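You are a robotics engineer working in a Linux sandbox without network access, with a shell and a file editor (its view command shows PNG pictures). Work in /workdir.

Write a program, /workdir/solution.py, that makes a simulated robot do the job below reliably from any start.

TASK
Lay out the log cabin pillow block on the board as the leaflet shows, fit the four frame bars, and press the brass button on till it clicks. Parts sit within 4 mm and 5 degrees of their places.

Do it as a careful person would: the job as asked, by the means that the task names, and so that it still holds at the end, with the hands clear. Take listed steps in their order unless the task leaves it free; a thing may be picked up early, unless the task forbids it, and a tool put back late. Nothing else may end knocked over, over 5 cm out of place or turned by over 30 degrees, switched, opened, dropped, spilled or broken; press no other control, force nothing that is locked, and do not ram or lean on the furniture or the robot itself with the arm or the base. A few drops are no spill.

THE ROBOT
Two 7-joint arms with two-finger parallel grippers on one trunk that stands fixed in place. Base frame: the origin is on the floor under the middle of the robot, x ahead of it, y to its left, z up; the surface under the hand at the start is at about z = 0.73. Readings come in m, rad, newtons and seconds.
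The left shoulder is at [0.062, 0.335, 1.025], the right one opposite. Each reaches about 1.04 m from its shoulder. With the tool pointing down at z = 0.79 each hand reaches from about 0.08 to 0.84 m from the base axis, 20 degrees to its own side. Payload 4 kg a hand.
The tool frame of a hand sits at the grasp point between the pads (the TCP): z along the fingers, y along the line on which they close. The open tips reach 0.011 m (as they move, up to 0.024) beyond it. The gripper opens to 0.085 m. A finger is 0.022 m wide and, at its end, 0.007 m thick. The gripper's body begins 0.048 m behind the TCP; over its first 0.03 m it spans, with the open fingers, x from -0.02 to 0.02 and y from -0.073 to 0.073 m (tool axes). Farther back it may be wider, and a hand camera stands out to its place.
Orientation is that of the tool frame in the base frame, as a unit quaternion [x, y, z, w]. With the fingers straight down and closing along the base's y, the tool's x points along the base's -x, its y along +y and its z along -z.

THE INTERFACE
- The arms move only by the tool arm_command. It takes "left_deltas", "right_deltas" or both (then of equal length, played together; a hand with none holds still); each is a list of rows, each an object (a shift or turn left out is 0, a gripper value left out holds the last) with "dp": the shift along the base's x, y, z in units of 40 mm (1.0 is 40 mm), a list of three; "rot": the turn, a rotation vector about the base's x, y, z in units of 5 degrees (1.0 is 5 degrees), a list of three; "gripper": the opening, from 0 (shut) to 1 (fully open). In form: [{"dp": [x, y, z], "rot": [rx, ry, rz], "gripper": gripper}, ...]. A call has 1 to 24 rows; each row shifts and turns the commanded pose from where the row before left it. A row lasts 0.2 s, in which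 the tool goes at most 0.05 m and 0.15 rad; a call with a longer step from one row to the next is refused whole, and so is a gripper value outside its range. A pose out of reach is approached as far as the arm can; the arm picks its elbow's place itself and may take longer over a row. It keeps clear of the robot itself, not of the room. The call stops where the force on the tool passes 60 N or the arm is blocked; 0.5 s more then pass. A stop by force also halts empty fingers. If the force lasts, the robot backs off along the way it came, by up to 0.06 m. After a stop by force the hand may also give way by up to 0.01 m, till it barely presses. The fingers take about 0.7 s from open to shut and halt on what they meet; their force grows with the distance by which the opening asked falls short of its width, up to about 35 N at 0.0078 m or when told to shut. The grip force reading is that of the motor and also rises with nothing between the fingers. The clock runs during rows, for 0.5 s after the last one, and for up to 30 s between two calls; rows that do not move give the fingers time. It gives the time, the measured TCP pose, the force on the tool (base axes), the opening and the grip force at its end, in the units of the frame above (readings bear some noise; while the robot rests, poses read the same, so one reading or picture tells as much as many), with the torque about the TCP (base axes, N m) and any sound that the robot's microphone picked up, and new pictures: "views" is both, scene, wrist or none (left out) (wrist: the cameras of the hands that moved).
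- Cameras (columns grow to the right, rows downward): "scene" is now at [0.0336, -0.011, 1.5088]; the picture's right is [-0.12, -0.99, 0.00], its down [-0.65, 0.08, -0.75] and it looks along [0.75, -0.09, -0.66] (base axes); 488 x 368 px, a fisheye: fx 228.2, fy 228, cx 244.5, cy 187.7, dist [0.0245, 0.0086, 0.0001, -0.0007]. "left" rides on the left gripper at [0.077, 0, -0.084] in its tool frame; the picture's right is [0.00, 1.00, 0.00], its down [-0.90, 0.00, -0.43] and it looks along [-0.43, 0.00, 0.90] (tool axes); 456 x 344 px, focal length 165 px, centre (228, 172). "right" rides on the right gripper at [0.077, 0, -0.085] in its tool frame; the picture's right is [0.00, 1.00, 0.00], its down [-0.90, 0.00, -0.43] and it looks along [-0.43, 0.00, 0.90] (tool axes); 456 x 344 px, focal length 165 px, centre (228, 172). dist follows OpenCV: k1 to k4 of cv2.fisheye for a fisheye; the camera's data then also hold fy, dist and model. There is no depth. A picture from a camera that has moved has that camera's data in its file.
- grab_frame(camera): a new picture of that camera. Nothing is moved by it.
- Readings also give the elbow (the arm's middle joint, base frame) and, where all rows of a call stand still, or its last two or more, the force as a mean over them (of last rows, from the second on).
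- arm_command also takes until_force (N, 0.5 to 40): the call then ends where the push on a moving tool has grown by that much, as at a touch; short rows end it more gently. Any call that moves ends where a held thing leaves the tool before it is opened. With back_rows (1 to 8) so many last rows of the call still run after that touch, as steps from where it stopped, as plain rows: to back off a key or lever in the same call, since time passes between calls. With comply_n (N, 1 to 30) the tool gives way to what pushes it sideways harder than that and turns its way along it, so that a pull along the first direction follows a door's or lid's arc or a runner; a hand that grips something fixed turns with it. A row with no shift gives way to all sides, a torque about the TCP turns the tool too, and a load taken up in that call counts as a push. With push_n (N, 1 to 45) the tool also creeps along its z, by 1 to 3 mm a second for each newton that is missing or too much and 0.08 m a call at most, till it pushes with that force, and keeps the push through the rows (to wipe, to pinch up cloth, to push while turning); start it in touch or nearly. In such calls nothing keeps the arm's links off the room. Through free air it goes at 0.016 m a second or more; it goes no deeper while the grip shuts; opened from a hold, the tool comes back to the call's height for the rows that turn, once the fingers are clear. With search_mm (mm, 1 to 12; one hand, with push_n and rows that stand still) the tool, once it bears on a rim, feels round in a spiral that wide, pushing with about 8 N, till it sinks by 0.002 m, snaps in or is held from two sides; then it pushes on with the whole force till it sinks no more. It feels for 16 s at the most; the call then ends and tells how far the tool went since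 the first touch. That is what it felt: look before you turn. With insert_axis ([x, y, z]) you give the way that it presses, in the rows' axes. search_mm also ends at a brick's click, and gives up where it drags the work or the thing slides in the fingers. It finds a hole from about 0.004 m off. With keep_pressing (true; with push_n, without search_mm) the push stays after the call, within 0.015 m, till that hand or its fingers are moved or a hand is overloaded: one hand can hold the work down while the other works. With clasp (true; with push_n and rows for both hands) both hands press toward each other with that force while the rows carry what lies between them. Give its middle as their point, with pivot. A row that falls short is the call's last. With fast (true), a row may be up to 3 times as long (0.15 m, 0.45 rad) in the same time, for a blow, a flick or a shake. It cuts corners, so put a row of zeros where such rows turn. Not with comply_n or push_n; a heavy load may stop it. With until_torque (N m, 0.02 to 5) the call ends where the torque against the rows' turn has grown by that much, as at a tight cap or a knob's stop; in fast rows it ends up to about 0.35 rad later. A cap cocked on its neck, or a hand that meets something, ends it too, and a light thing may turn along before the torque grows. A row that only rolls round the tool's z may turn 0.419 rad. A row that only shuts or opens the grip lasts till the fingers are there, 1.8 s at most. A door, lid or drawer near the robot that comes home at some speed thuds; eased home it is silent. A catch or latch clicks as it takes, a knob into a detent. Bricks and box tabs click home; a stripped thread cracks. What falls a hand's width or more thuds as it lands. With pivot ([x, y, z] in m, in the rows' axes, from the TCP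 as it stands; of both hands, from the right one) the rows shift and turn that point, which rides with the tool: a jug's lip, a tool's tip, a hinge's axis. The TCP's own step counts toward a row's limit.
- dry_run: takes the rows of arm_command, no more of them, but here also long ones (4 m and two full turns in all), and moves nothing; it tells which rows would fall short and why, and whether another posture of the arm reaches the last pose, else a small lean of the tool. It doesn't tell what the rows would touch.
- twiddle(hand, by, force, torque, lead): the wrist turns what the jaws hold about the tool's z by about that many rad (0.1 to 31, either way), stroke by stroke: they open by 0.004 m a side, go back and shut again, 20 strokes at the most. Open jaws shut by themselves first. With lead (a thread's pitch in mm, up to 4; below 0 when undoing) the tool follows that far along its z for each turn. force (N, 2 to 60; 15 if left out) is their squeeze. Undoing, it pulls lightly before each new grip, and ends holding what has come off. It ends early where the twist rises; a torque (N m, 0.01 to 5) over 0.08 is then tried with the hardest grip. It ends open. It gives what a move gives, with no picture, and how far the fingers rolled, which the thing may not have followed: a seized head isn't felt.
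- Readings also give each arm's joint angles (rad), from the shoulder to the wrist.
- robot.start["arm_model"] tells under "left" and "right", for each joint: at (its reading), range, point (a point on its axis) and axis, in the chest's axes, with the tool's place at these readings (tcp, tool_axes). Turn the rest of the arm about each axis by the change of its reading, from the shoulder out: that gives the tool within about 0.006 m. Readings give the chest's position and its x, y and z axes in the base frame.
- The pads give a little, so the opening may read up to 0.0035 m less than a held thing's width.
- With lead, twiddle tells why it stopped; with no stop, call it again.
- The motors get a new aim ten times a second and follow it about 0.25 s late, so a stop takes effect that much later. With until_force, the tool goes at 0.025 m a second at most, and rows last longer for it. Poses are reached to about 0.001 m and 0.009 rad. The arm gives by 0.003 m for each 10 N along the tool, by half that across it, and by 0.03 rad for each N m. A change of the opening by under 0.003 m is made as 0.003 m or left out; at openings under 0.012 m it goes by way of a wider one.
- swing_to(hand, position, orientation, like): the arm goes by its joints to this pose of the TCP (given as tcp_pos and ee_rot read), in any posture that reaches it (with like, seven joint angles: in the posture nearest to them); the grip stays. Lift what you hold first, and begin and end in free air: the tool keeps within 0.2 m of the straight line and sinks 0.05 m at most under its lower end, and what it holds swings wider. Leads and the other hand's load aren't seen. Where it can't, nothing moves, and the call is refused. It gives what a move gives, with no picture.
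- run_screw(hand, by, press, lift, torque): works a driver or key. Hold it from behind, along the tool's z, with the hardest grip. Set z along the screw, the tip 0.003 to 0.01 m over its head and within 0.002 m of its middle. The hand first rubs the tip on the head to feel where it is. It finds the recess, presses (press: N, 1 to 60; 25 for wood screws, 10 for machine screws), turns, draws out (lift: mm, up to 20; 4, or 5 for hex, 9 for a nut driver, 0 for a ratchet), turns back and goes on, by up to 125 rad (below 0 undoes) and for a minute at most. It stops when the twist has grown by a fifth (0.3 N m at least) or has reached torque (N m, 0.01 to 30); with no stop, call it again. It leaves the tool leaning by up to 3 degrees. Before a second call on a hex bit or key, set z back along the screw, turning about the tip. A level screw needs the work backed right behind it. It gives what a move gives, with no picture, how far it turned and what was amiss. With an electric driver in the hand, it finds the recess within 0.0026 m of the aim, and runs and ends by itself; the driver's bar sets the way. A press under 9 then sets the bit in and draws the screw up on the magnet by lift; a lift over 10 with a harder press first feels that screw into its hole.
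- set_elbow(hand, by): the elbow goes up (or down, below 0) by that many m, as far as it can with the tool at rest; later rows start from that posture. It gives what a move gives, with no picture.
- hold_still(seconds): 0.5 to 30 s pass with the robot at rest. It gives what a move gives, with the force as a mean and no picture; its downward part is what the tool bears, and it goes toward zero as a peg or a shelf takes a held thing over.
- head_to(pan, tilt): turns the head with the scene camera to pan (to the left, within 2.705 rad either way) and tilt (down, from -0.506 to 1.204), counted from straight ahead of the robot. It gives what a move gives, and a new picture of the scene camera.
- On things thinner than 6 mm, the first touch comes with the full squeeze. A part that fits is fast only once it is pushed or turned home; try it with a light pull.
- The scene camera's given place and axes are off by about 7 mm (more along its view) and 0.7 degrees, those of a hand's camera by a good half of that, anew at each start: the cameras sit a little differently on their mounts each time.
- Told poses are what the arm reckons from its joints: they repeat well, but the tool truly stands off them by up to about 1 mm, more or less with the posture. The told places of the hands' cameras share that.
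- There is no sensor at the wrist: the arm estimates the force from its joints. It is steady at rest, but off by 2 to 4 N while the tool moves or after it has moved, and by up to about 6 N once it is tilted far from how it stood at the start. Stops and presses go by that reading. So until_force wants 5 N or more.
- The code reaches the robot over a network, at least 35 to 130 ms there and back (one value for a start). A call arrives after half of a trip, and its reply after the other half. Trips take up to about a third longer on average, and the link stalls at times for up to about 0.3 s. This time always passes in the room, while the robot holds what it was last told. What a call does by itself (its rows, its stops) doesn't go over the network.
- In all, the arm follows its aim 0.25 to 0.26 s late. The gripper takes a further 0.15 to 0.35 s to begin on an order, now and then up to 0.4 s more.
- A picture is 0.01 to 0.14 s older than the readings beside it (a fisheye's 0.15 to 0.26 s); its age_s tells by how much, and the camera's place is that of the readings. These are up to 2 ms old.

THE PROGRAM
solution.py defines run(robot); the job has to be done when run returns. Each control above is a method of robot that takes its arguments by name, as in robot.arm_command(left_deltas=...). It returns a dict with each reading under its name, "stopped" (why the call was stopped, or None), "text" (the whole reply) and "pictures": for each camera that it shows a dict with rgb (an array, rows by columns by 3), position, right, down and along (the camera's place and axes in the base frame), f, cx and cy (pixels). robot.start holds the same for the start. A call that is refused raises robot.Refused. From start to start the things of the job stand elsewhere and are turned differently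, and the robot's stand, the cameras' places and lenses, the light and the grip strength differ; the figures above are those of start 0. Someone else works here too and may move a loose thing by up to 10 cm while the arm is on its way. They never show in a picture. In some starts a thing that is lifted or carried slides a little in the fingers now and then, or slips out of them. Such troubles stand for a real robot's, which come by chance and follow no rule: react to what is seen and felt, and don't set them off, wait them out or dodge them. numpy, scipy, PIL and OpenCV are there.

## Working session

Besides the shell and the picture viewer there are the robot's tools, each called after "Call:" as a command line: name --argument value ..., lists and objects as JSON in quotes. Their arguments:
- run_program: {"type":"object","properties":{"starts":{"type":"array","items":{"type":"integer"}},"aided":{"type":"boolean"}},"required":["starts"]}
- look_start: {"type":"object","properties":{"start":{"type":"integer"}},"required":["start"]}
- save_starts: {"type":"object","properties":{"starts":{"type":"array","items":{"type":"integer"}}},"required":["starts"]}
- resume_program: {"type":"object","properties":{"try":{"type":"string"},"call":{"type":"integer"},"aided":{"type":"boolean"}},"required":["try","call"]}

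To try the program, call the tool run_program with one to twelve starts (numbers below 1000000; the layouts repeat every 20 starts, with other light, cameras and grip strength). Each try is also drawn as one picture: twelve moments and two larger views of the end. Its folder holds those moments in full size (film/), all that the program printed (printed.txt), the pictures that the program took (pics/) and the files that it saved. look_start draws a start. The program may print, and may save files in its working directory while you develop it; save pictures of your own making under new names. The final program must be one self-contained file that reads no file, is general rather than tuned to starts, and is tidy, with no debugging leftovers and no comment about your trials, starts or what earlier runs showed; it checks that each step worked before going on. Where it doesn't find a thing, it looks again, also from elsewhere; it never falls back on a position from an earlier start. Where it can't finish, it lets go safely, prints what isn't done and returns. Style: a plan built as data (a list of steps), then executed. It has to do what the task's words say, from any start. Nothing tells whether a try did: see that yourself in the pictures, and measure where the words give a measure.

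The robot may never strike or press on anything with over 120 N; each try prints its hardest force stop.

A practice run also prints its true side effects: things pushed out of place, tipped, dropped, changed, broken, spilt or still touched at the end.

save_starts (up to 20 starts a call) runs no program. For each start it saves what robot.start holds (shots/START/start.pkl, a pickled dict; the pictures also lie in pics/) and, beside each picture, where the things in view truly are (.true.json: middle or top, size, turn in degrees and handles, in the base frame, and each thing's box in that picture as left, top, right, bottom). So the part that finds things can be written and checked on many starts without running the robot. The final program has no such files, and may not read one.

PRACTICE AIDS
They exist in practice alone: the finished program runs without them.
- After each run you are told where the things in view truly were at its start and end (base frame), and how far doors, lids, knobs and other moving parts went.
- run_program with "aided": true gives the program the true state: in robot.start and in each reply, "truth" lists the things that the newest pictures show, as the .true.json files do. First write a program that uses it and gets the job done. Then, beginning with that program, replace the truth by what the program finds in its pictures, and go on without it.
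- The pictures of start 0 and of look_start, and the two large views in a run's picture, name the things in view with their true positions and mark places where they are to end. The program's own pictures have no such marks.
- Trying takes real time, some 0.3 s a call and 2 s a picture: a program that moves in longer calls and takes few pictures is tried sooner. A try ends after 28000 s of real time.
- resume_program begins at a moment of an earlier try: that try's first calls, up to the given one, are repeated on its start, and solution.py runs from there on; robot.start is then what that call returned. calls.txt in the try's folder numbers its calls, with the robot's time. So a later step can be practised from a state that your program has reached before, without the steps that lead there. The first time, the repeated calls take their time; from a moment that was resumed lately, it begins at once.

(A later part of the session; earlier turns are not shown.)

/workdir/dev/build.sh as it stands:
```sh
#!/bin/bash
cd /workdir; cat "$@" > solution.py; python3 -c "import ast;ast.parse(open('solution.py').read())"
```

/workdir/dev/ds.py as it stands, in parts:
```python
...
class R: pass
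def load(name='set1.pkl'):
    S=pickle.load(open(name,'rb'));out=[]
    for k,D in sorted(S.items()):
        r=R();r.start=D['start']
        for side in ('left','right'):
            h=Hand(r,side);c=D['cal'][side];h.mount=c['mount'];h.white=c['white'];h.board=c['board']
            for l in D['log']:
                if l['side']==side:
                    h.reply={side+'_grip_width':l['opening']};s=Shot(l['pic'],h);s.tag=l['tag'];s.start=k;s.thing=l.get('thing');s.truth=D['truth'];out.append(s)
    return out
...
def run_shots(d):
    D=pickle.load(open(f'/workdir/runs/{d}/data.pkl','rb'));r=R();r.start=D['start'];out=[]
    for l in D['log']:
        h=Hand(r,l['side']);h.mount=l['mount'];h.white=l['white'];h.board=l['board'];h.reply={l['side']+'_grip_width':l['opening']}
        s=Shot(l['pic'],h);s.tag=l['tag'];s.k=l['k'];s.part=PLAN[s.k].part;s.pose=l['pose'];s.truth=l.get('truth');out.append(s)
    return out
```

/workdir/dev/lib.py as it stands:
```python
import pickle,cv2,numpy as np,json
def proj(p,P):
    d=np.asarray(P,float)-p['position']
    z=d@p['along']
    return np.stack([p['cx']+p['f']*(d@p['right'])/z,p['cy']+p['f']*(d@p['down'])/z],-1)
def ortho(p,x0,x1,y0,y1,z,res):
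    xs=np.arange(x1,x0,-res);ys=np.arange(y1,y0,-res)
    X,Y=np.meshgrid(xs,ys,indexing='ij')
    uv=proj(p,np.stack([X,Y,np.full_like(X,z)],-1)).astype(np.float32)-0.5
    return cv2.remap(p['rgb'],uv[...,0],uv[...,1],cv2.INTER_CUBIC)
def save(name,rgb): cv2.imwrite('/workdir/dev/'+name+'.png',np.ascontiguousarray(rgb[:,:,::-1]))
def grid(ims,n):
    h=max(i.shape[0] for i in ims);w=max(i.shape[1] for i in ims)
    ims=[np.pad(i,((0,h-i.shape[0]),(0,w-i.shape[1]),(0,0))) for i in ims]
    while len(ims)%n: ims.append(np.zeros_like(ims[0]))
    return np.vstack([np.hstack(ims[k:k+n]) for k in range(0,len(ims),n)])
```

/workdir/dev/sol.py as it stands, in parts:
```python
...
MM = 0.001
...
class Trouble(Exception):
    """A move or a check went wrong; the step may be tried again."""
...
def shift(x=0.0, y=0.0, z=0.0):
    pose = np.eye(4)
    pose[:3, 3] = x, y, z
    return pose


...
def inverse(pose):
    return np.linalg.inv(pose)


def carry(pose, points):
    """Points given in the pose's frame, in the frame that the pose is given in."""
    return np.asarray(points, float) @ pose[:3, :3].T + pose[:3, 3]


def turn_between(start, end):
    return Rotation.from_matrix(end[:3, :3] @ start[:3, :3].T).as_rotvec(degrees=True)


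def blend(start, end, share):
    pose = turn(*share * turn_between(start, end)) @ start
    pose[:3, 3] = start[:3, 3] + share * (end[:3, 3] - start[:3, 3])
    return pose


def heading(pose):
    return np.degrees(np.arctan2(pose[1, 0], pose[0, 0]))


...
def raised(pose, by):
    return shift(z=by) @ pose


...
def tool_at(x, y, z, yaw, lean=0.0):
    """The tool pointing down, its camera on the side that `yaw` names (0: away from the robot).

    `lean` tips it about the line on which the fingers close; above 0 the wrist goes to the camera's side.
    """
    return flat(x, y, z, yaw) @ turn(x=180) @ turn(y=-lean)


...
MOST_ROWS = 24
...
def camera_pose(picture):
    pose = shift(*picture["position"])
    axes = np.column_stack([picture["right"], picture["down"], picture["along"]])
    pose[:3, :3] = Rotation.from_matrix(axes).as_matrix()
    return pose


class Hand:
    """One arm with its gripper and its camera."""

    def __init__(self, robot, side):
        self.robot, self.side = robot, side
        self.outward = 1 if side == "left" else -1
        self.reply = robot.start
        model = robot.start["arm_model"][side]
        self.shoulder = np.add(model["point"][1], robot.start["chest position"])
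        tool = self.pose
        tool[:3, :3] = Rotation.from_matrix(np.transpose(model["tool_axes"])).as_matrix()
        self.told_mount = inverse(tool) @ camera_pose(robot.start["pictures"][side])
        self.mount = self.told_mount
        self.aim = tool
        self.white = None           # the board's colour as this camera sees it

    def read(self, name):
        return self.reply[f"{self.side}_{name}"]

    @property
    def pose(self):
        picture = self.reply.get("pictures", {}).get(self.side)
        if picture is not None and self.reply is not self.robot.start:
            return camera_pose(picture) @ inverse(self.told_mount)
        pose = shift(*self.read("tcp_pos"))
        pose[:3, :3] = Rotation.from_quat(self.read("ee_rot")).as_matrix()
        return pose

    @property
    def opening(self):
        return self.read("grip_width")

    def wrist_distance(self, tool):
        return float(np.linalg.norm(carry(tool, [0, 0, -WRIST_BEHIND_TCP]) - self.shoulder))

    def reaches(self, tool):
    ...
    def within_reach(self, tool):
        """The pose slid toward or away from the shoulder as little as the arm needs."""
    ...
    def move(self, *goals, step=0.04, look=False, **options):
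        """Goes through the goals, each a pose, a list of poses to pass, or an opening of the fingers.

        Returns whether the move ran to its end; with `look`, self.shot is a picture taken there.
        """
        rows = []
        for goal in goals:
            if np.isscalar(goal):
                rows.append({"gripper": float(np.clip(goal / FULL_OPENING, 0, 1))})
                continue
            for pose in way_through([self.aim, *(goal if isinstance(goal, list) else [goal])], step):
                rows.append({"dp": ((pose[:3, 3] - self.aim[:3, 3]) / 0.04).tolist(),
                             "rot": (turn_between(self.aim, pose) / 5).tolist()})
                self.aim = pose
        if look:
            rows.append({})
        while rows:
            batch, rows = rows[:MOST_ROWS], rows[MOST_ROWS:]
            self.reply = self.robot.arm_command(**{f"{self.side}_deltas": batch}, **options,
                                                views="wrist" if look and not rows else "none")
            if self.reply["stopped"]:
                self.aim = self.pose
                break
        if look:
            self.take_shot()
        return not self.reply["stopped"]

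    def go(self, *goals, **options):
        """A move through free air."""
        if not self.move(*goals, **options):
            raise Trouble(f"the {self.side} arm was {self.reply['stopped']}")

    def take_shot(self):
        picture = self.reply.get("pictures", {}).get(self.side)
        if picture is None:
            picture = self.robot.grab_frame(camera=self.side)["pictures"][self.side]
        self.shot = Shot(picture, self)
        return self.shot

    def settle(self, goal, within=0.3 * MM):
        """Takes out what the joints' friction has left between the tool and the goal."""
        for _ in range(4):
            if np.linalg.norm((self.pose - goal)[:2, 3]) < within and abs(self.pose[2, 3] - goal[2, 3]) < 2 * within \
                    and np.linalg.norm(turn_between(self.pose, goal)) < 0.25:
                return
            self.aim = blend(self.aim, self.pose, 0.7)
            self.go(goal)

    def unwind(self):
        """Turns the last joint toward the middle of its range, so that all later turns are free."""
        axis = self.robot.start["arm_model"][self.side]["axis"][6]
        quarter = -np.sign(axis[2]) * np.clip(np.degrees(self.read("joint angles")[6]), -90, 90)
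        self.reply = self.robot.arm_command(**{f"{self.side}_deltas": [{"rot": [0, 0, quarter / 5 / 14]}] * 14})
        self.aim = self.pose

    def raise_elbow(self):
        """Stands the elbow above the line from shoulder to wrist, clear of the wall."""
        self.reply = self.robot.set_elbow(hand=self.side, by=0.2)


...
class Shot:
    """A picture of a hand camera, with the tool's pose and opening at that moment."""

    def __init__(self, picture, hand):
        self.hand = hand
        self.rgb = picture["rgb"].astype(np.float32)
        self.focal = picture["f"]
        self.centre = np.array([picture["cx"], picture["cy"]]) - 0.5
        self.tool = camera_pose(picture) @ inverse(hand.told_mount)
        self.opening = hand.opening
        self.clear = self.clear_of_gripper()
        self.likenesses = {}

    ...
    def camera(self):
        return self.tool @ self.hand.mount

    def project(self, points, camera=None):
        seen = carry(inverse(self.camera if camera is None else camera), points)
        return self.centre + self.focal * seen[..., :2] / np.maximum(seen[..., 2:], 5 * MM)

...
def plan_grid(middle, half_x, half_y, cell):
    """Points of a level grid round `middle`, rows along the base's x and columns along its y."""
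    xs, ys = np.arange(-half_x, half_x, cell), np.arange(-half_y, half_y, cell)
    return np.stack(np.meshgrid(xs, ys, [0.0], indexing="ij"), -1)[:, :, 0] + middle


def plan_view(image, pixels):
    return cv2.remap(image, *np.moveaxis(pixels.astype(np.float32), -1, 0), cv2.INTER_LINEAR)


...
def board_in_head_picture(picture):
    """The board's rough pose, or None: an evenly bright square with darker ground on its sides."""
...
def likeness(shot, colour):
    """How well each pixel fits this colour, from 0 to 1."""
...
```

View /workdir/dev/t.png

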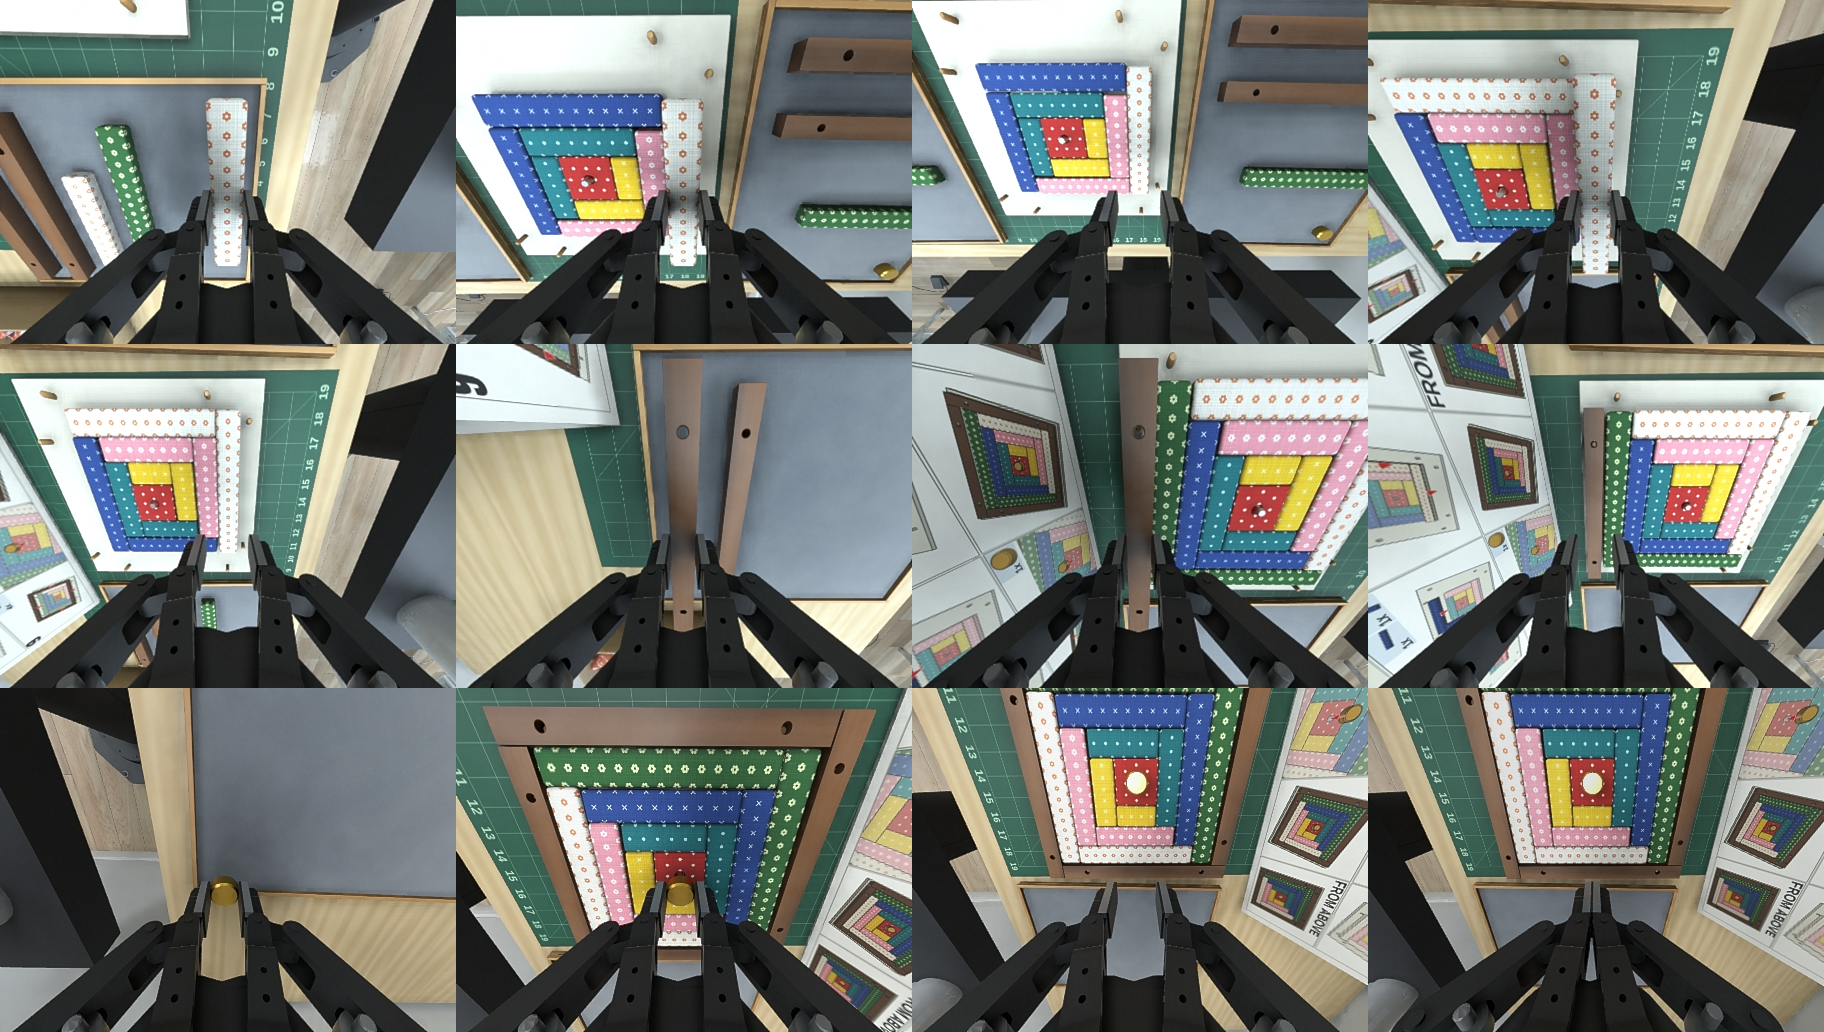

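```bash
cd /workdir/dev; cat > v6.py <<'E'
from ds import *
import sys
S=run_shots(sys.argv[1])
for side in ('left','right'):
    h=[s.hand for s in S if s.hand.side==side][0];d=inverse(h.told_mount)@h.mount
    print(side,(h.board[:3,3]*1000).round(1),round(heading(h.board),2),(d[:3,3]*1000).round(1),turn_between(np.eye(4),d).round(2),h.white)
for s in S:
    if s.k not in (1,5,9,7,11,10) or s.tag in('board','loose'): continue
    T=[t for t in s.truth if abs(t['size'][0]-s.part.size[0])<1e-3 and abs(t['size'][1]-s.part.size[1])<1e-3 and np.linalg.norm(np.array(t['centre'])-s.pose[:3,3])<0.01]
    if not T: continue
    c=np.array(T[0]['centre'])
    print(s.k,s.hand.side[0],s.tag,'est-true',((s.pose[:3,3]-c)*1000).round(1),'true in tool',(carry(inverse(s.tool),c)*1000).round(1),'est in tool',(carry(inverse(s.tool),s.pose[:3,3])*1000).round(1),round(heading(s.tool)))
E
python3 v6.py 007_start1
```

```text
left [520.4 101.1 742.5] -0.4 [ 0.9  0.4 -5.8] [-0.23  0.09 -0.01] [233.87936 245.00378 240.2121 ]
right [523.6 101.7 742.2] -0.72 [ 1.8 -1.9 -6.9] [0.08 0.32 0.1 ] [212.25641 213.514   203.14107]
1 l view est-true [-2.1 -0.9  0.5] true in tool [ 79.4  -1.4 109.6] est in tool [ 80.1   0.8 109. ] -84
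1 l hover est-true [-2.  -0.9  0.5] true in tool [-0.8 -3.2 59.9] est in tool [ 0.1 -1.2 59.4] -89
1 l held est-true [-1.1 -0.6  0.3] true in tool [-0.1 -1.2 24.2] est in tool [ 0.5 -0.1 23.9] -89
1 l held est-true [-0.6 -1.3  1.2] true in tool [ 1.6 -1.7 24.9] est in tool [ 1.1 -0.4 23.7] -1
1 l put est-true [-1.5 -0.8  0.5] true in tool [ 80.4  -1.6 109.8] est in tool [ 78.9  -0.7 109.3] -1
5 l view est-true [-1.  -1.4  0.5] true in tool [ 51.4  -4.6 109.4] est in tool [ 52.8  -3.6 108.9] -92
5 l hover est-true [-0.9 -1.3  0.5] true in tool [-2.  -2.5 59.2] est in tool [-0.8 -1.6 58.7] -90
5 l held est-true [-1.2 -3.5  0.7] true in tool [-1.8 -1.4 24.3] est in tool [ 1.7 -0.1 23.6] -89
5 l held est-true [ 1.3 -1.2  0.9] true in tool [ 0.9 -1.5 24.4] est in tool [ 2.2 -0.4 23.5] -1
5 l put est-true [-1.6 -0.7  0.5] true in tool [ 54.9  -0.9 109.7] est in tool [ 53.4  -0.2 109.2] 0
7 r view est-true [ 1.3 -0.7  0.2] true in tool [ 44.1  -1.1 107.7] est in tool [4.340e+01 1.000e-01 1.075e+02] 90
7 r hover est-true [ 1.2 -0.7  0.2] true in tool [ 0.1 -1.8 57.9] est in tool [-0.6 -0.6 57.7] 88
7 r held est-true [ 0.   0.9 -0.6] true in tool [-0.2 -0.4 22.9] est in tool [ 0.7 -0.4 23.5] 88
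7 r held est-true [ 2.8  0.6 -0.3] true in tool [-1.9  0.5 22.8] est in tool [ 0.9 -0.2 23.1] -1
7 r put est-true [1.6 0.5 0.2] true in tool [ 41.    0.8 108.3] est in tool [ 42.6   0.3 108.1] -1
9 l view est-true [-1.2 -1.   0.5] true in tool [ 27.4  -4.  110.1] est in tool [ 28.4  -2.7 109.6] -90
9 l hover est-true [-1.2 -1.2  0.5] true in tool [-0.  -3.2 59.7] est in tool [ 1.2 -2.  59.1] -89
9 l held est-true [-1.1 -1.3  0.1] true in tool [-0.6 -1.2 24.5] est in tool [ 0.6 -0.  24.4] -89
9 l held est-true [-1.8 -1.3 -0.2] true in tool [ 1.7 -1.9 24.5] est in tool [-0.1 -0.6 24.7] -1
9 l put est-true [-2.1 -1.4  0.5] true in tool [ 29.   -1.8 110.8] est in tool [ 26.9  -0.3 110.3] -1
10 l view est-true [-1.3 -1.4  0.5] true in tool [ 12.3  -5.1 110.7] est in tool [ 13.7  -3.8 110.1] -90
10 l hover est-true [-1.3 -1.2  0.5] true in tool [-0.3 -2.7 59.8] est in tool [ 0.9 -1.4 59.3] -89
10 l held est-true [-1.8 -1.2  0.7] true in tool [-0.6 -1.7 25.8] est in tool [ 0.6  0.1 25.1] -89
10 l held est-true [-1.3  0.5 -0.1] true in tool [ 0.5 -1.3 25.1] est in tool [ 0.   0.  25.2] -90
10 l put est-true [-1.9 -0.1  0.5] true in tool [ 14.5  -0.7 111. ] est in tool [ 14.6   1.2 110.4] -90
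11 r view est-true [ 1.1 -0.8  0.2] true in tool [ 17.6   0.8 107.8] est in tool [ 16.9   1.9 107.6] 87
11 r hover est-true [ 1.  -0.8  0.2] true in tool [-0.4 -1.  58.1] est in tool [-1.1  0.1 57.9] 88
11 r held est-true [ 0.6 -1.  -0.6] true in tool [ 0.1 -1.  23. ] est in tool [-0.9 -0.4 23.6] 88
11 r held est-true [ 1.1 -0.2  0.2] true in tool [-2.2 -0.1 23.2] est in tool [-1.1  0.  23. ] 0
11 r put est-true [ 1.4 -0.4  0.2] true in tool [ 14.5  -0.2 108.5] est in tool [1.590e+01 1.000e-01 1.083e+02] -1
```

```bash
cd /workdir; cat > dev/e1.py <<'E'


def run(robot):
    hands=[Hand(robot,s) for s in ('left','right')]
    board=board_in_head_picture(robot.start['pictures']['scene'])
    bx,by=board[:2,3];out=[]
    def park(h): return h.within_reach(tool_at(bx,by+h.outward*0.33,1.0,-90*h.outward))
    for h in hands[::-1]:
        h.unwind();h.raise_elbow();h.go(park(h))
    def rec(h,tag):
        e=np.array(h.read('tcp_pos'))-h.aim[:3,3]
        out.append(f"{h.side[0]} {tag:10s} {(e*1000).round(1)} {turn_between(h.aim,h.pose).round(2)} cam {((h.pose[:3,3]-h.aim[:3,3])*1000).round(1)} F {h.read('ft_force')}")
    for h in hands:
        for x,y,yaw in ((0,-0.09*h.outward,0),(-0.09,0,-90*h.outward)):
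            g=tool_at(bx+x,by+y,0.84,yaw)
            h.go(g,0.026);rec(h,'arrive')
            h.go(g,look=True);rec(h,'look')
            h.go(raised(g,-0.017));rec(h,'down')
            h.move(raised(g,-0.027),shift(0,0.004,-0.027)@g,step=0.003,until_force=12);rec(h,'guarded')
            h.go(0.034);rec(h,'open')
            h.go(h.aim);rec(h,'still')
            h.reply=robot.hold_still(seconds=2);rec(h,'hold2')
            goal=h.aim
            for k in range(4):
                h.go(shift(*(goal[:3,3]-h.pose[:3,3]))@h.aim);e=h.pose[:3,3]-goal[:3,3];out.append(f'   corr {(e*1000).round(1)} aim-goal {((h.aim-goal)[:3,3]*1000).round(1)}')
            h.go(raised(g,0.05))
        h.go(park(h))
    open('notes.txt','w').write('\n'.join(out))
E
dev/build.sh src/[0-6]*.py dev/e1.py
```

```text
(no output)
```

Call:
run_program --starts '[1]' --aided true

```text
start 1: the program ran to its end; ended at 89 s after 56 calls; force stops 0; side effects: none; picture: runs/008_start1/film.png
truly, at the start (base frame, m): patchwork board middle [0.522, 0.102, 0.748], turned -90.0 degrees; middle patch middle [0.37, -0.089, 0.745], turned -92.0 degrees; short calico strip middle [0.522, 0.297, 0.745], turned -89.0 degrees; long calico strip middle [0.364, 0.486, 0.745], turned -89.0 degrees; short calico strip middle [0.358, -0.204, 0.745], turned -92.0 degrees; long calico strip middle [0.517, -0.113, 0.745], turned -92.0 degrees; short calico strip middle [0.417, 0.323, 0.745], turned -89.0 degrees; long calico strip middle [0.416, 0.462, 0.745], turned -89.0 degrees; short calico strip middle [0.512, -0.252, 0.745], turned -92.0 degrees; long calico strip middle [0.409, -0.236, 0.745], turned -92.0 degrees; short calico strip middle [0.365, 0.348, 0.745],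 turned -89.0 degrees; long calico strip middle [0.52, 0.437, 0.745], turned -89.0 degrees; short calico strip middle [0.461, -0.217, 0.745], turned -92.0 degrees; long calico strip middle [0.469, 0.399, 0.745], turned -89.0 degrees; frame bar middle [0.573, 0.4, 0.746], turned -89.0 degrees; frame bar middle [0.566, -0.191, 0.746], turned -92.0 degrees
truly, at the end (base frame, m): patchwork board middle [0.522, 0.102, 0.748], turned -90.0 degrees; middle patch middle [0.37, -0.089, 0.745], turned -92.0 degrees; short calico strip middle [0.522, 0.297, 0.745], turned -89.0 degrees; long calico strip middle [0.364, 0.486, 0.745], turned -89.0 degrees; short calico strip middle [0.358, -0.204, 0.745], turned -92.0 degrees; long calico strip middle [0.517, -0.113, 0.745], turned -92.0 degrees; short calico strip middle [0.417, 0.323, 0.745], turned -89.0 degrees; long calico strip middle [0.416, 0.462, 0.745], turned -89.0 degrees; short calico strip middle [0.512, -0.252, 0.745], turned -92.0 degrees; long calico strip middle [0.409, -0.236, 0.745], turned -92.0 degrees; short calico strip middle [0.365, 0.348, 0.745], turned -89.0 degrees; long calico strip middle [0.52, 0.437, 0.745], turned -89.0 degrees; short calico strip middle [0.461, -0.217, 0.745], turned -92.0 degrees; long calico strip middle [0.469, 0.399, 0.745], turned -89.0 degrees; frame bar middle [0.573, 0.4, 0.746], turned -89.0 degrees; frame bar middle [0.566, -0.191, 0.746], turned -92.0 degrees
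```

```bash
cd /workdir; cat runs/008_start1/notes.txt
```

```text
l arrive     [-0.2 -0.4  0.9] [ 0.34 -0.    0.  ] cam [-0.2 -0.4  0.9] F [-0.5, 0.6, 0.5]
l look       [-0.2 -0.4  0.9] [0.3  0.05 0.02] cam [-0.8 -1.9  1.2] F [-0.6, 0.6, 0.6]
l down       [ 0.3 -0.4  0.9] [ 0.34 -0.    0.  ] cam [ 0.3 -0.4  0.9] F [-0.2, 0.1, 1.8]
l guarded    [-0.  -0.5  0.6] [ 0.34 -0.    0.  ] cam [-0.  -0.5  0.6] F [-0.3, -1.1, 0.2]
l open       [-0.1 -0.4  0.6] [ 0.34 -0.    0.  ] cam [-0.1 -0.4  0.6] F [-0.4, -1.1, 0.1]
l still      [-0.1 -0.4  0.6] [ 0.34 -0.    0.  ] cam [-0.1 -0.4  0.6] F [-0.4, -1.0, 0.2]
l hold2      [-0.1 -0.4  0.6] [ 0.34 -0.    0.  ] cam [-0.1 -0.4  0.6] F [-0.4, -1.0, 0.1]
   corr [-0.1 -0.4  0.6] aim-goal [ 0.1  0.4 -0.6]
   corr [-0.2  1.2 -0.5] aim-goal [ 0.2  0.8 -1.2]
   corr [ 0.6 -0.7  0. ] aim-goal [ 0.4 -0.4 -0.7]
   corr [0.3 0.6 0. ] aim-goal [-0.2  0.3 -0.7]
l arrive     [ 0.8 -0.8  0.7] [ 0.   -0.32 -0.16] cam [ 0.8 -0.8  0.7] F [-0.2, 0.2, 2.2]
l look       [ 0.8 -0.7  0.7] [ 0.07 -0.24 -0.21] cam [ 0.  -0.9  0.7] F [-0.2, 0.1, 2.1]
l down       [0.3 0.1 0.2] [ 0.16 -0.32 -0.16] cam [0.3 0.1 0.2] F [-1.5, 1.2, 2.0]
l guarded    [ 0.4 -0.3  0.3] [ 0.16 -0.32 -0.16] cam [ 0.4 -0.3  0.3] F [-0.8, -0.3, 2.0]
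l open       [ 0.4 -0.3  0.4] [ 0.16 -0.32 -0.16] cam [ 0.4 -0.3  0.4] F [-0.7, -0.3, 2.1]
l still      [ 0.4 -0.3  0.4] [ 0.16 -0.32 -0.16] cam [ 0.4 -0.3  0.4] F [-0.7, -0.3, 2.1]
l hold2      [ 0.4 -0.3  0.4] [ 0.16 -0.32 -0.16] cam [ 0.4 -0.3  0.4] F [-0.8, -0.3, 2.1]
   corr [ 0.4 -0.3  0.4] aim-goal [-0.4  0.3 -0.4]
   corr [-0.4  0.2 -0.4] aim-goal [-0.8  0.6 -0.8]
   corr [-0.3  0.  -0.2] aim-goal [-0.4  0.4 -0.4]
   corr [ 0.7  0.1 -0.3] aim-goal [-0.1  0.4 -0.2]
r arrive     [-0.   0.2  0.3] [ 0.23  0.11 -0.23] cam [-0.   0.2  0.3] F [-0.9, 0.8, -0.7]
r look       [0.1 0.2 0.5] [ 0.18  0.17 -0.17] cam [1.3 0.4 0.4] F [-0.7, 0.8, -0.7]
r down       [-0.2  0.4 -0.3] [-0.11  0.46 -0.23] cam [-0.2  0.4 -0.3] F [0.5, 0.4, -2.3]
r guarded    [-0.3  0.   0.4] [-0.11  0.34 -0.23] cam [-0.3  0.   0.4] F [-0.5, 1.1, -0.2]
r open       [-0.2 -0.1  0.4] [-0.11  0.34 -0.23] cam [-0.2 -0.1  0.4] F [-0.4, 1.2, -0.3]
r still      [-0.2 -0.2  0.3] [-0.11  0.34 -0.23] cam [-0.2 -0.2  0.3] F [-0.3, 0.9, -0.4]
r hold2      [-0.2 -0.2  0.4] [-0.11  0.34 -0.23] cam [-0.2 -0.2  0.4] F [-0.3, 0.9, -0.3]
   corr [-0.2 -0.1  0.4] aim-goal [ 0.2  0.2 -0.4]
   corr [ 0.7 -0.1 -0.8] aim-goal [ 0.4  0.3 -0.8]
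   corr [-0.   0.5  1. ] aim-goal [-0.3  0.4 -0. ]
   corr [ 0.3 -0.4 -0.1] aim-goal [-0.3 -0.1 -1. ]
r arrive     [ 0.2  0.6 -0. ] [-0.32 -0.16  0.  ] cam [ 0.2  0.6 -0. ] F [-0.4, 1.1, -0.5]
r look       [0.3 0.6 0.1] [-0.33 -0.22 -0.01] cam [ 0.5  1.4 -0.1] F [-0.4, 1.1, -0.7]
r down       [0.4 1.2 0.7] [-0.32 -0.16  0.  ] cam [0.4 1.2 0.7] F [0.1, 0.6, -0.3]
r guarded    [-0.1  0.9 -0.2] [-0.32 -0.16  0.  ] cam [-0.1  0.9 -0.2] F [0.4, 0.8, -1.0]
r open       [-0.1  0.9 -0.2] [-0.32 -0.16  0.  ] cam [-0.1  0.9 -0.2] F [0.3, 0.7, -1.3]
r still      [-0.   0.9 -0.2] [-0.32 -0.16  0.  ] cam [-0.   0.9 -0.2] F [0.4, 0.8, -1.1]
r hold2      [-0.   0.9 -0.2] [-0.32 -0.16  0.  ] cam [-0.   0.9 -0.2] F [0.4, 0.7, -0.9]
   corr [0.3 0.  1.1] aim-goal [ 0.  -0.9  0.2]
   corr [ 0.1 -0.1 -0.4] aim-goal [-0.3 -0.9 -0.9]
   corr [ 0.2 -0.1 -0.1] aim-goal [-0.4 -0.8 -0.5]
   corr [-0.5 -0.2 -0.2] aim-goal [-0.6 -0.7 -0.4]
```

```bash
cd /workdir/dev; cat > v7.py <<'E'
from ds import *
A=[];B=[]
for k in range(20):
    r=R();r.start=pickle.load(open(f'../shots/{k}/start.pkl','rb'))
    for side in ('left','right'):
        h=Hand(r,side);m=r.start['arm_model'][side]
        t=h.aim.copy();t[:3,3]=np.array(m['tcp'])+r.start['chest position']
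        A.append(np.r_[h.told_mount[:3,3]*1000,turn_between(np.eye(4),h.told_mount)]);B.append((inverse(t)@camera_pose(r.start['pictures'][side]))[:3,3]*1000)
A=np.array(A);B=np.array(B);print(A.mean(0).round(2),A.std(0).round(2),B.mean(0).round(2),B.std(0).round(2));print(m['tcp'],r.start['right_tcp_pos'],r.start['pictures']['right']['position'],list(r.start['pictures']['right']))
E
python3 v7.py; cd ..; python3 - <<'E'
s=open('/workdir/dev/e1.py').read()
a=s.index("            h.go(g,0.026)");b=s.index("            h.go(raised(g,0.05))")
s=s[:a]+'''            h.go(g,0.026,look=True);rec(h,'arrive')
            h.go(raised(g,-0.017),look=True);rec(h,'down')
            h.move(raised(g,-0.027),shift(0,0.004,-0.027)@g,step=0.003,until_force=12,look=True);rec(h,'guarded')
            h.go(0.034,look=True);rec(h,'open')
            for d in ((.5,0,0),(.5,0,0),(-.5,0,0),(0,1,0),(0,-.5,0),(0,0,-2),(0,0,-2)):
                h.go(shift(*np.array(d)*MM)@h.aim,look=True);rec(h,str(d))
'''+s[b:]
open('/workdir/dev/e1.py','w').write(s)
E
dev/build.sh src/[0-6]*.py dev/e1.py
```

```text
[ 7.673e+01 -5.000e-02 -8.392e+01 -1.999e+01 -1.998e+01  8.835e+01] [0.8  0.52 0.86 0.04 0.06 0.03] [ 76.75   0.2  -83.91] [0.79 0.53 0.87]
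[0.4802, -0.255, 0.0137] [0.4805, -0.2547, 1.0385] [ 0.403  -0.2556  1.1223] ['position', 'right', 'down', 'along', 'f', 'cx', 'cy', 'age_s', 'rgb']
```

Call:
run_program --starts '[1]' --aided true

```text
start 1: the program ran to its end; ended at 91 s after 56 calls; force stops 0; side effects: none; picture: runs/009_start1/film.png
truly, at the start (base frame, m): patchwork board middle [0.522, 0.102, 0.748], turned -90.0 degrees; middle patch middle [0.37, -0.089, 0.745], turned -92.0 degrees; short calico strip middle [0.522, 0.297, 0.745], turned -89.0 degrees; long calico strip middle [0.364, 0.486, 0.745], turned -89.0 degrees; short calico strip middle [0.358, -0.204, 0.745], turned -92.0 degrees; long calico strip middle [0.517, -0.113, 0.745], turned -92.0 degrees; short calico strip middle [0.417, 0.323, 0.745], turned -89.0 degrees; long calico strip middle [0.416, 0.462, 0.745], turned -89.0 degrees; short calico strip middle [0.512, -0.252, 0.745], turned -92.0 degrees; long calico strip middle [0.409, -0.236, 0.745], turned -92.0 degrees; short calico strip middle [0.365, 0.348, 0.745], turned -89.0 degrees; long calico strip middle [0.52, 0.437, 0.745], turned -89.0 degrees; short calico strip middle [0.461, -0.217, 0.745], turned -92.0 degrees; long calico strip middle [0.469, 0.399, 0.745], turned -89.0 degrees; frame bar middle [0.573, 0.4, 0.746], turned -89.0 degrees; frame bar middle [0.566, -0.191, 0.746], turned -92.0 degrees
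truly, at the end (base frame, m): patchwork board middle [0.522, 0.102, 0.748], turned -90.0 degrees; middle patch middle [0.37, -0.089, 0.745], turned -92.0 degrees; short calico strip middle [0.522, 0.297, 0.745], turned -89.0 degrees; long calico strip middle [0.364, 0.486, 0.745], turned -89.0 degrees; short calico strip middle [0.358, -0.204, 0.745], turned -92.0 degrees; long calico strip middle [0.517, -0.113, 0.745], turned -92.0 degrees; short calico strip middle [0.417, 0.323, 0.745], turned -89.0 degrees; long calico strip middle [0.416, 0.462, 0.745], turned -89.0 degrees; short calico strip middle [0.512, -0.252, 0.745], turned -92.0 degrees; long calico strip middle [0.409, -0.236, 0.745], turned -92.0 degrees; short calico strip middle [0.365, 0.348, 0.745], turned -89.0 degrees; long calico strip middle [0.52, 0.437, 0.745], turned -89.0 degrees; short calico strip middle [0.461, -0.217, 0.745], turned -92.0 degrees; long calico strip middle [0.469, 0.399, 0.745], turned -89.0 degrees; frame bar middle [0.573, 0.4, 0.746], turned -89.0 degrees; frame bar middle [0.566, -0.191, 0.746], turned -92.0 degrees
```

```bash
cd /workdir; cut -c1-80 runs/009_start1/notes.txt
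```

```text
l arrive     [-0.2 -0.4  0.9] [0.3  0.04 0.01] cam [-0.9 -2.   1. ] F [-0.6, 0.6
l down       [0.2 0.6 1.3] [0.31 0.06 0.  ] cam [-0.5 -1.1  1.8] F [-1.4, 0.6, 0
l guarded    [-0.   0.   0.7] [0.31 0.05 0.01] cam [-0.7 -1.2  0.8] F [-0.4, -0.
l open       [-0.  -0.1  0.8] [0.31 0.05 0.01] cam [-0.6 -1.3  0.9] F [-0.4, -0.
l (0.5, 0, 0) [-0.5  0.   0.8] [0.31 0.05 0.  ] cam [-1.1 -1.3  0.9] F [-0.5, -0
l (0.5, 0, 0) [0.  0.1 0.6] [0.3  0.05 0.02] cam [-1.  -1.3  0.9] F [-1.1, 0.0, 
l (-0.5, 0, 0) [0.5 0.1 0.7] [0.3  0.04 0.02] cam [-0.4 -1.3  1. ] F [-1.1, 0.0,
l (0, 1, 0)  [0.5 0.5 0.6] [0.29 0.04 0.01] cam [-0.3 -1.1  1.1] F [-0.6, -0.3, 
l (0, -0.5, 0) [-0.5 -0.3  0.8] [ 0.32  0.03 -0.01] cam [-1.1 -2.1  1.1] F [-0.5
l (0, 0, -2) [-0.4 -0.4  0.7] [0.31 0.06 0.01] cam [-1.4 -1.9  1. ] F [0.0, 0.2,
l (0, 0, -2) [-0.3 -0.3  0.6] [0.32 0.04 0.  ] cam [-1.1 -1.6  1. ] F [-0.2, 0.2
l arrive     [-0.  -0.6  0.6] [-0.02 -0.37 -0.28] cam [-0.8 -0.8  0.8] F [-1.2, 
l down       [ 0.2 -0.7  0.3] [ 0.02 -0.32 -0.31] cam [-0.9 -0.9  0.5] F [-2.0, 
l guarded    [ 0.3 -0.9  0.3] [-0.03 -0.33 -0.27] cam [-0.7 -1.4  0.5] F [-0.5, 
l open       [-0.1  0.1  0.4] [-0.01 -0.36 -0.28] cam [-0.8 -0.2  0.8] F [-0.4, 
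l (0.5, 0, 0) [-0.6  0.2  0.3] [-0.01 -0.35 -0.28] cam [-1.4 -0.1  0.7] F [-0.4,
l (0.5, 0, 0) [ 0.2 -0.6  0.4] [-0.   -0.35 -0.28] cam [-0.7 -0.9  0.5] F [-0.7,
l (-0.5, 0, 0) [ 0.8 -0.6  0.5] [-0.01 -0.36 -0.28] cam [-0.2 -0.9  0.6] F [-0.8
l (0, 1, 0)  [ 0.3 -0.3  0.1] [-0.01 -0.36 -0.28] cam [-0.7 -0.7  0.5] F [-0.6, 
l (0, -0.5, 0) [0.3 0.1 0.1] [-0.01 -0.36 -0.29] cam [-0.7 -0.3  0.5] F [-0.6, -
l (0, 0, -2) [ 0.6 -0.6  0.2] [-0.01 -0.35 -0.28] cam [-0.4 -1.1  0.5] F [-0.4, 
l (0, 0, -2) [ 0.1  0.4 -0.1] [-0.01 -0.35 -0.27] cam [-0.6 -0.   0.3] F [-0.7, 
r arrive     [-0.3  0.1  0.7] [-0.24  0.17 -0.13] cam [0.6 0.9 0.7] F [-0.1, 0.5
r down       [ 0.1  0.2 -0. ] [-0.25  0.2  -0.13] cam [ 0.9  0.8 -0.1] F [0.0, 0
r guarded    [ 0.1 -0.1  0. ] [-0.27  0.2  -0.16] cam [0.8 0.4 0.2] F [-0.3, 1.3
r open       [-0.1  0.   0.1] [-0.25  0.19 -0.15] cam [0.6 0.6 0.3] F [-0.3, 1.6
r (0.5, 0, 0) [0.4 0.2 0.4] [-0.25  0.19 -0.13] cam [1.5 0.6 0. ] F [-1.2, 1.6, 
r (0.5, 0, 0) [-0.2  0.3  0.5] [-0.24  0.17 -0.13] cam [0.9 0.7 0.2] F [-1.3, 1.
r (-0.5, 0, 0) [0.3 0.3 0.5] [-0.24  0.17 -0.13] cam [1.4 0.7 0.1] F [-1.3, 1.4,
r (0, 1, 0)  [0.  0.2 0.2] [-0.26  0.18 -0.12] cam [1.1 0.7 0.2] F [-0.8, 1.1, 0
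r (0, -0.5, 0) [0.1 0.7 0.4] [-0.25  0.17 -0.13] cam [1.2 1.2 0.4] F [-0.9, 1.0,
r (0, 0, -2) [0.2 0.4 0.7] [-0.26  0.17 -0.14] cam [1.  0.7 0.5] F [-0.7, 1.7, 0
r (0, 0, -2) [0.  0.2 0.4] [-0.29  0.19 -0.13] cam [1.  0.6 0.3] F [-0.7, 1.4, 0
r arrive     [0.1 0.9 0.5] [-0.22  0.01 -0.18] cam [0.5 1.8 0.2] F [-0.8, 0.3, -
r down       [0.1 0.5 0.4] [-0.25  0.04 -0.17] cam [0.4 1.4 0.2] F [0.4, 1.6, -0
r guarded    [ 0.4  0.4 -0.2] [-0.28  0.03 -0.19] cam [ 0.8  1.4 -0.2] F [-0.2, 
r open       [ 0.3  0.4 -0.3] [-0.28  0.04 -0.18] cam [ 0.7  1.4 -0.3] F [-0.2, 
r (0.5, 0, 0) [-0.2  0.4 -0.2] [-0.27  0.04 -0.19] cam [ 0.2  1.4 -0.2] F [-0.2,
r (0.5, 0, 0) [ 0.5  0.5 -0.3] [-0.26  0.04 -0.19] cam [ 0.9  1.6 -0.3] F [-0.1,
r (-0.5, 0, 0) [-0.1  0.5  0.8] [-0.26  0.01 -0.2 ] cam [0.2 1.4 0.9] F [0.3, 0.
r (0, 1, 0)  [ 0.6  0.6 -0.5] [-0.27  0.06 -0.18] cam [ 0.8  1.5 -0.6] F [-0.4, 
r (0, -0.5, 0) [ 0.6  1.1 -0.2] [-0.24  0.04 -0.18] cam [ 0.9  2.1 -0.3] F [-0.4
r (0, 0, -2) [0.5 0.9 0.5] [-0.28  0.06 -0.19] cam [0.5 2.  0.1] F [-0.1, 0.7, -
r (0, 0, -2) [ 0.3  0.9 -0. ] [-0.27  0.06 -0.18] cam [ 0.5  1.9 -0.1] F [0.5, 1
```

```bash
cd /workdir; cat > solution.py <<'E'
def run(robot):
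    print(sorted(robot.start))
    def show(tag,r):
        extra=[l for l in r['text'].split('\n') if not l.startswith(('left','right_','right j','chest','head','clock'))]
        print(tag,r['clock'],r['right_tcp_pos'],r['right_ft_force'],r['stopped'],extra,[k for k in r if k not in robot.start])
    show('start',robot.start)
    for f in (10,16,22,30,45):
        show(f,robot.arm_command(right_deltas=[{}]*10,push_n=f))
    show('up',robot.arm_command(right_deltas=[{'dp':[0,0,.5]}]*3))
E
```

```text
(no output)
```

Call:
resume_program --try "007_start1" --call 262 --aided true

```text
start 1: the program ran to its end; ended at 564 s after 6 calls; force stops 0; side effects: none; picture: runs/010_start1/film.png
truly, at the start (base frame, m): patchwork board middle [0.522, 0.102, 0.748], turned -90.0 degrees; middle patch middle [0.37, -0.089, 0.745], turned -92.0 degrees; short calico strip middle [0.522, 0.297, 0.745], turned -89.0 degrees; long calico strip middle [0.364, 0.486, 0.745], turned -89.0 degrees; short calico strip middle [0.358, -0.204, 0.745], turned -92.0 degrees; long calico strip middle [0.517, -0.113, 0.745], turned -92.0 degrees; short calico strip middle [0.417, 0.323, 0.745], turned -89.0 degrees; long calico strip middle [0.416, 0.462, 0.745], turned -89.0 degrees; short calico strip middle [0.512, -0.252, 0.745], turned -92.0 degrees; long calico strip middle [0.409, -0.236, 0.745], turned -92.0 degrees; short calico strip middle [0.365, 0.348, 0.745], turned -89.0 degrees; long calico strip middle [0.52, 0.437, 0.745], turned -89.0 degrees; short calico strip middle [0.461, -0.217, 0.745], turned -92.0 degrees; long calico strip middle [0.469, 0.399, 0.745], turned -89.0 degrees; frame bar middle [0.573, 0.4, 0.746], turned -89.0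 degrees; frame bar middle [0.566, -0.191, 0.746], turned -92.0 degrees
truly, at the end (base frame, m): patchwork board middle [0.522, 0.102, 0.748], turned -90.0 degrees; middle patch middle [0.522, 0.102, 0.75], turned -90.0 degrees; short calico strip middle [0.521, 0.065, 0.75], turned 0.0 degrees; long calico strip middle [0.485, 0.09, 0.75], turned -90.0 degrees; short calico strip middle [0.509, 0.139, 0.75], turned 179.0 degrees; long calico strip middle [0.559, 0.102, 0.75], turned -90.0 degrees; short calico strip middle [0.519, 0.04, 0.75], turned -1.0 degrees; long calico strip middle [0.457, 0.09, 0.75], turned -91.0 degrees; short calico strip middle [0.509, 0.165, 0.75], turned 179.0 degrees; long calico strip middle [0.584, 0.102, 0.75], turned -90.0 degrees; short calico strip middle [0.52, 0.014, 0.75], turned 0.0 degrees; long calico strip middle [0.432, 0.091, 0.75], turned -91.0 degrees; short calico strip middle [0.509, 0.192, 0.75], turned 179.0 degrees; long calico strip middle [0.61, 0.103, 0.75], turned -90.0 degrees; frame bar middle [0.409, 0.093, 0.751], turned -90.0 degrees; frame bar middle [0.513, 0.216, 0.751], turned 180.0 degrees
['arm_model', 'chest axes', 'chest position', 'clock', 'head pan, tilt', 'left_ee_rot', 'left_elbow', 'left_ft_force', 'left_grip_force', 'left_grip_width', 'left_joint angles', 'left_moment', 'left_tcp_pos', 'pictures', "right joints allow a turn about the tool's z of", 'right_ee_rot', 'right_elbow', 'right_ft_force', 'right_grip_force', 'right_grip_width', 'right_joint angles', 'right_moment', 'right_tcp_pos', 'stopped', 'text', 'truth']
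start 549.5 [0.5248, 0.1018, 0.7958] [-0.5, 0.0, 4.9] None [] []
10 552.1 [0.5249, 0.1018, 0.7957] [-0.9, -1.1, 10.3] None [] ['left_mean force', 'right_mean force']
16 554.7 [0.525, 0.1019, 0.7956] [-2.3, -2.3, 14.8] None [] ['left_mean force', 'right_mean force']
22 557.3 [0.5245, 0.1015, 0.7944] [-6.0, -4.8, 22.4] None ['heard: snap'] ['left_mean force', 'right_mean force', 'heard']
30 560.0 [0.5247, 0.1016, 0.7943] [-8.2, -6.7, 29.9] None [] ['left_mean force', 'right_mean force']
45 562.6 [0.5248, 0.1018, 0.7943] [-12.1, -11.0, 45.6] None [] ['left_mean force', 'right_mean force']
up 563.8 [0.5241, 0.1017, 0.8232] [1.6, 2.3, -1.2] None [] []
```

```bash
cd /workdir; python3 - <<'E'
p='/workdir/src/30_hand.py';s=open(p).read()
a=s.index('class Hand:');b=s.index('    @property\n    def opening')
s=s[:a]+'''class Hand:
    """One arm with its gripper and its camera."""

    def __init__(self, robot, side):
        self.robot, self.side = robot, side
        self.outward = 1 if side == "left" else -1
        self.reply = robot.start
        model = robot.start["arm_model"][side]
        self.shoulder = np.add(model["point"][1], robot.start["chest position"])
        self.aim = shift(*self.read("tcp_pos"))         # the commanded pose
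        self.aim[:3, :3] = Rotation.from_matrix(np.transpose(model["tool_axes"])).as_matrix()
        self.told_mount = inverse(self.aim) @ camera_pose(robot.start["pictures"][side])
        self.mount = self.told_mount
        self.board = None           # the board's pose as this arm reckons it
        self.white = None           # the board's colour as this camera sees it
        self.shot = None            # the latest picture
        self.heard = []

    def read(self, name):
        return self.reply[f"{self.side}_{name}"]

    @property
    def pose(self):
        pose = shift(*self.read("tcp_pos"))
        pose[:3, :3] = Rotation.from_quat(self.read("ee_rot")).as_matrix()
        return pose

'''+s[b:]
a=s.index('        while rows:');b=s.index('    def unwind')
s=s[:a]+'''        while rows:
            batch, rows = rows[:MOST_ROWS], rows[MOST_ROWS:]
            self.command(batch, views="wrist" if look and not rows else "none", **options)
            if self.reply["stopped"]:
                return False
        if look:
            self.shot = Shot(self)
        return True

    def command(self, rows, **options):
        self.reply = self.robot.arm_command(**{f"{self.side}_deltas": rows}, **options)
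        if "heard" in self.reply:
            self.heard.append(str(self.reply["heard"]))
        if self.reply["stopped"] or "push_n" in options:
            self.aim = self.pose

    def go(self, *goals, **options):
        """A move through free air."""
        if not self.move(*goals, **options):
            raise Trouble(f"the {self.side} arm stopped: {self.reply['stopped']}")

    def settle(self, goal):
        """Takes out most of what the joints' friction has left between the tool and the goal."""
        for _ in range(3):
            if np.linalg.norm((self.pose - goal)[:2, 3]) < 0.45 * MM and abs(turn_between(self.pose, goal)[2]) < 0.25:
                return
            self.aim = blend(self.aim, self.pose, 0.7)
            self.go(goal)

'''+s[b:]
s=s.replace('''        self.reply = self.robot.arm_command(**{f"{self.side}_deltas": [{"rot": [0, 0, quarter / 5 / 14]}] * 14})
''','''        self.command([{"rot": [0, 0, quarter / 5 / 14]}] * 14)
''')
open(p,'w').write(s)

p='/workdir/src/40_shot.py';s=open(p).read()
s=s.replace('''    def __init__(self, picture, hand):
        self.hand = hand
''','''    def __init__(self, hand):
        picture = hand.reply.get("pictures", {}).get(hand.side) \\
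            or hand.robot.grab_frame(camera=hand.side)["pictures"][hand.side]
        self.hand = hand
''').replace('''        self.opening = hand.opening
''','''        self.tool[:3, 3] = hand.read("tcp_pos")
        self.opening = hand.opening
''')
open(p,'w').write(s)

p='/workdir/dev/ds.py';s=open(p).read()
s=s.replace("h.reply={side+'_grip_width':l['opening']};s=Shot(l['pic'],h)","s=mk(h,l)").replace(";h.reply={l['side']+'_grip_width':l['opening']}","").replace("s=Shot(l['pic'],h)","s=mk(h,l)")
s=s.replace("def load(","""def mk(h,l):
    tcp=l['tcp'] if 'tcp' in l else (camera_pose(l['pic'])@inverse(h.told_mount))[:3,3]
    h.reply={h.side+'_grip_width':l['opening'],h.side+'_tcp_pos':tcp,'pictures':{h.side:l['pic']}}
    return Shot(h)
def load(""")
open(p,'w').write(s)
E
cat src/[0-7]*.py > dev/sol.py; cd dev; cat > v8.py <<'E'
from ds import *
S=run_shots('007_start1');S1=load()
sel=[s for s in S if s.k in (9,10) and s.tag=='put']+[s for s in S1 if s.tag=='survey' and s.hand.side=='left' and s.start in (2,18)]
ims=[]
for s in sel:
    g=plan_grid([*s.tool[:2,3],0.75],0.25,0.25,2*MM);px=s.project(g)
    v=plan_view(s.rgb/s.hand.white,px)
    w=plan_view(likeness(s,'white'),px)
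    red=(v[...,0]-v[...,2])/np.maximum(v[...,0],.3)
    spots=cv2.morphologyEx(red,cv2.MORPH_TOPHAT,np.ones((5,5)))
    spots=spots-cv2.max(cv2.morphologyEx(spots,cv2.MORPH_OPEN,np.ones((1,7))),cv2.morphologyEx(spots,cv2.MORPH_OPEN,np.ones((7,1))))
    d=cv2.blur(spots,(7,7))
    ims.append(np.vstack([np.clip(v*200,0,255).astype(np.uint8)]+[np.dstack([np.clip(a*255,0,255).astype(np.uint8)]*3) for a in (w,d*20)]))
lib.save('t',cv2.resize(np.hstack(ims),None,fx=1.6,fy=1.6))
E
python3 v8.py
```

```text
(no output)
```

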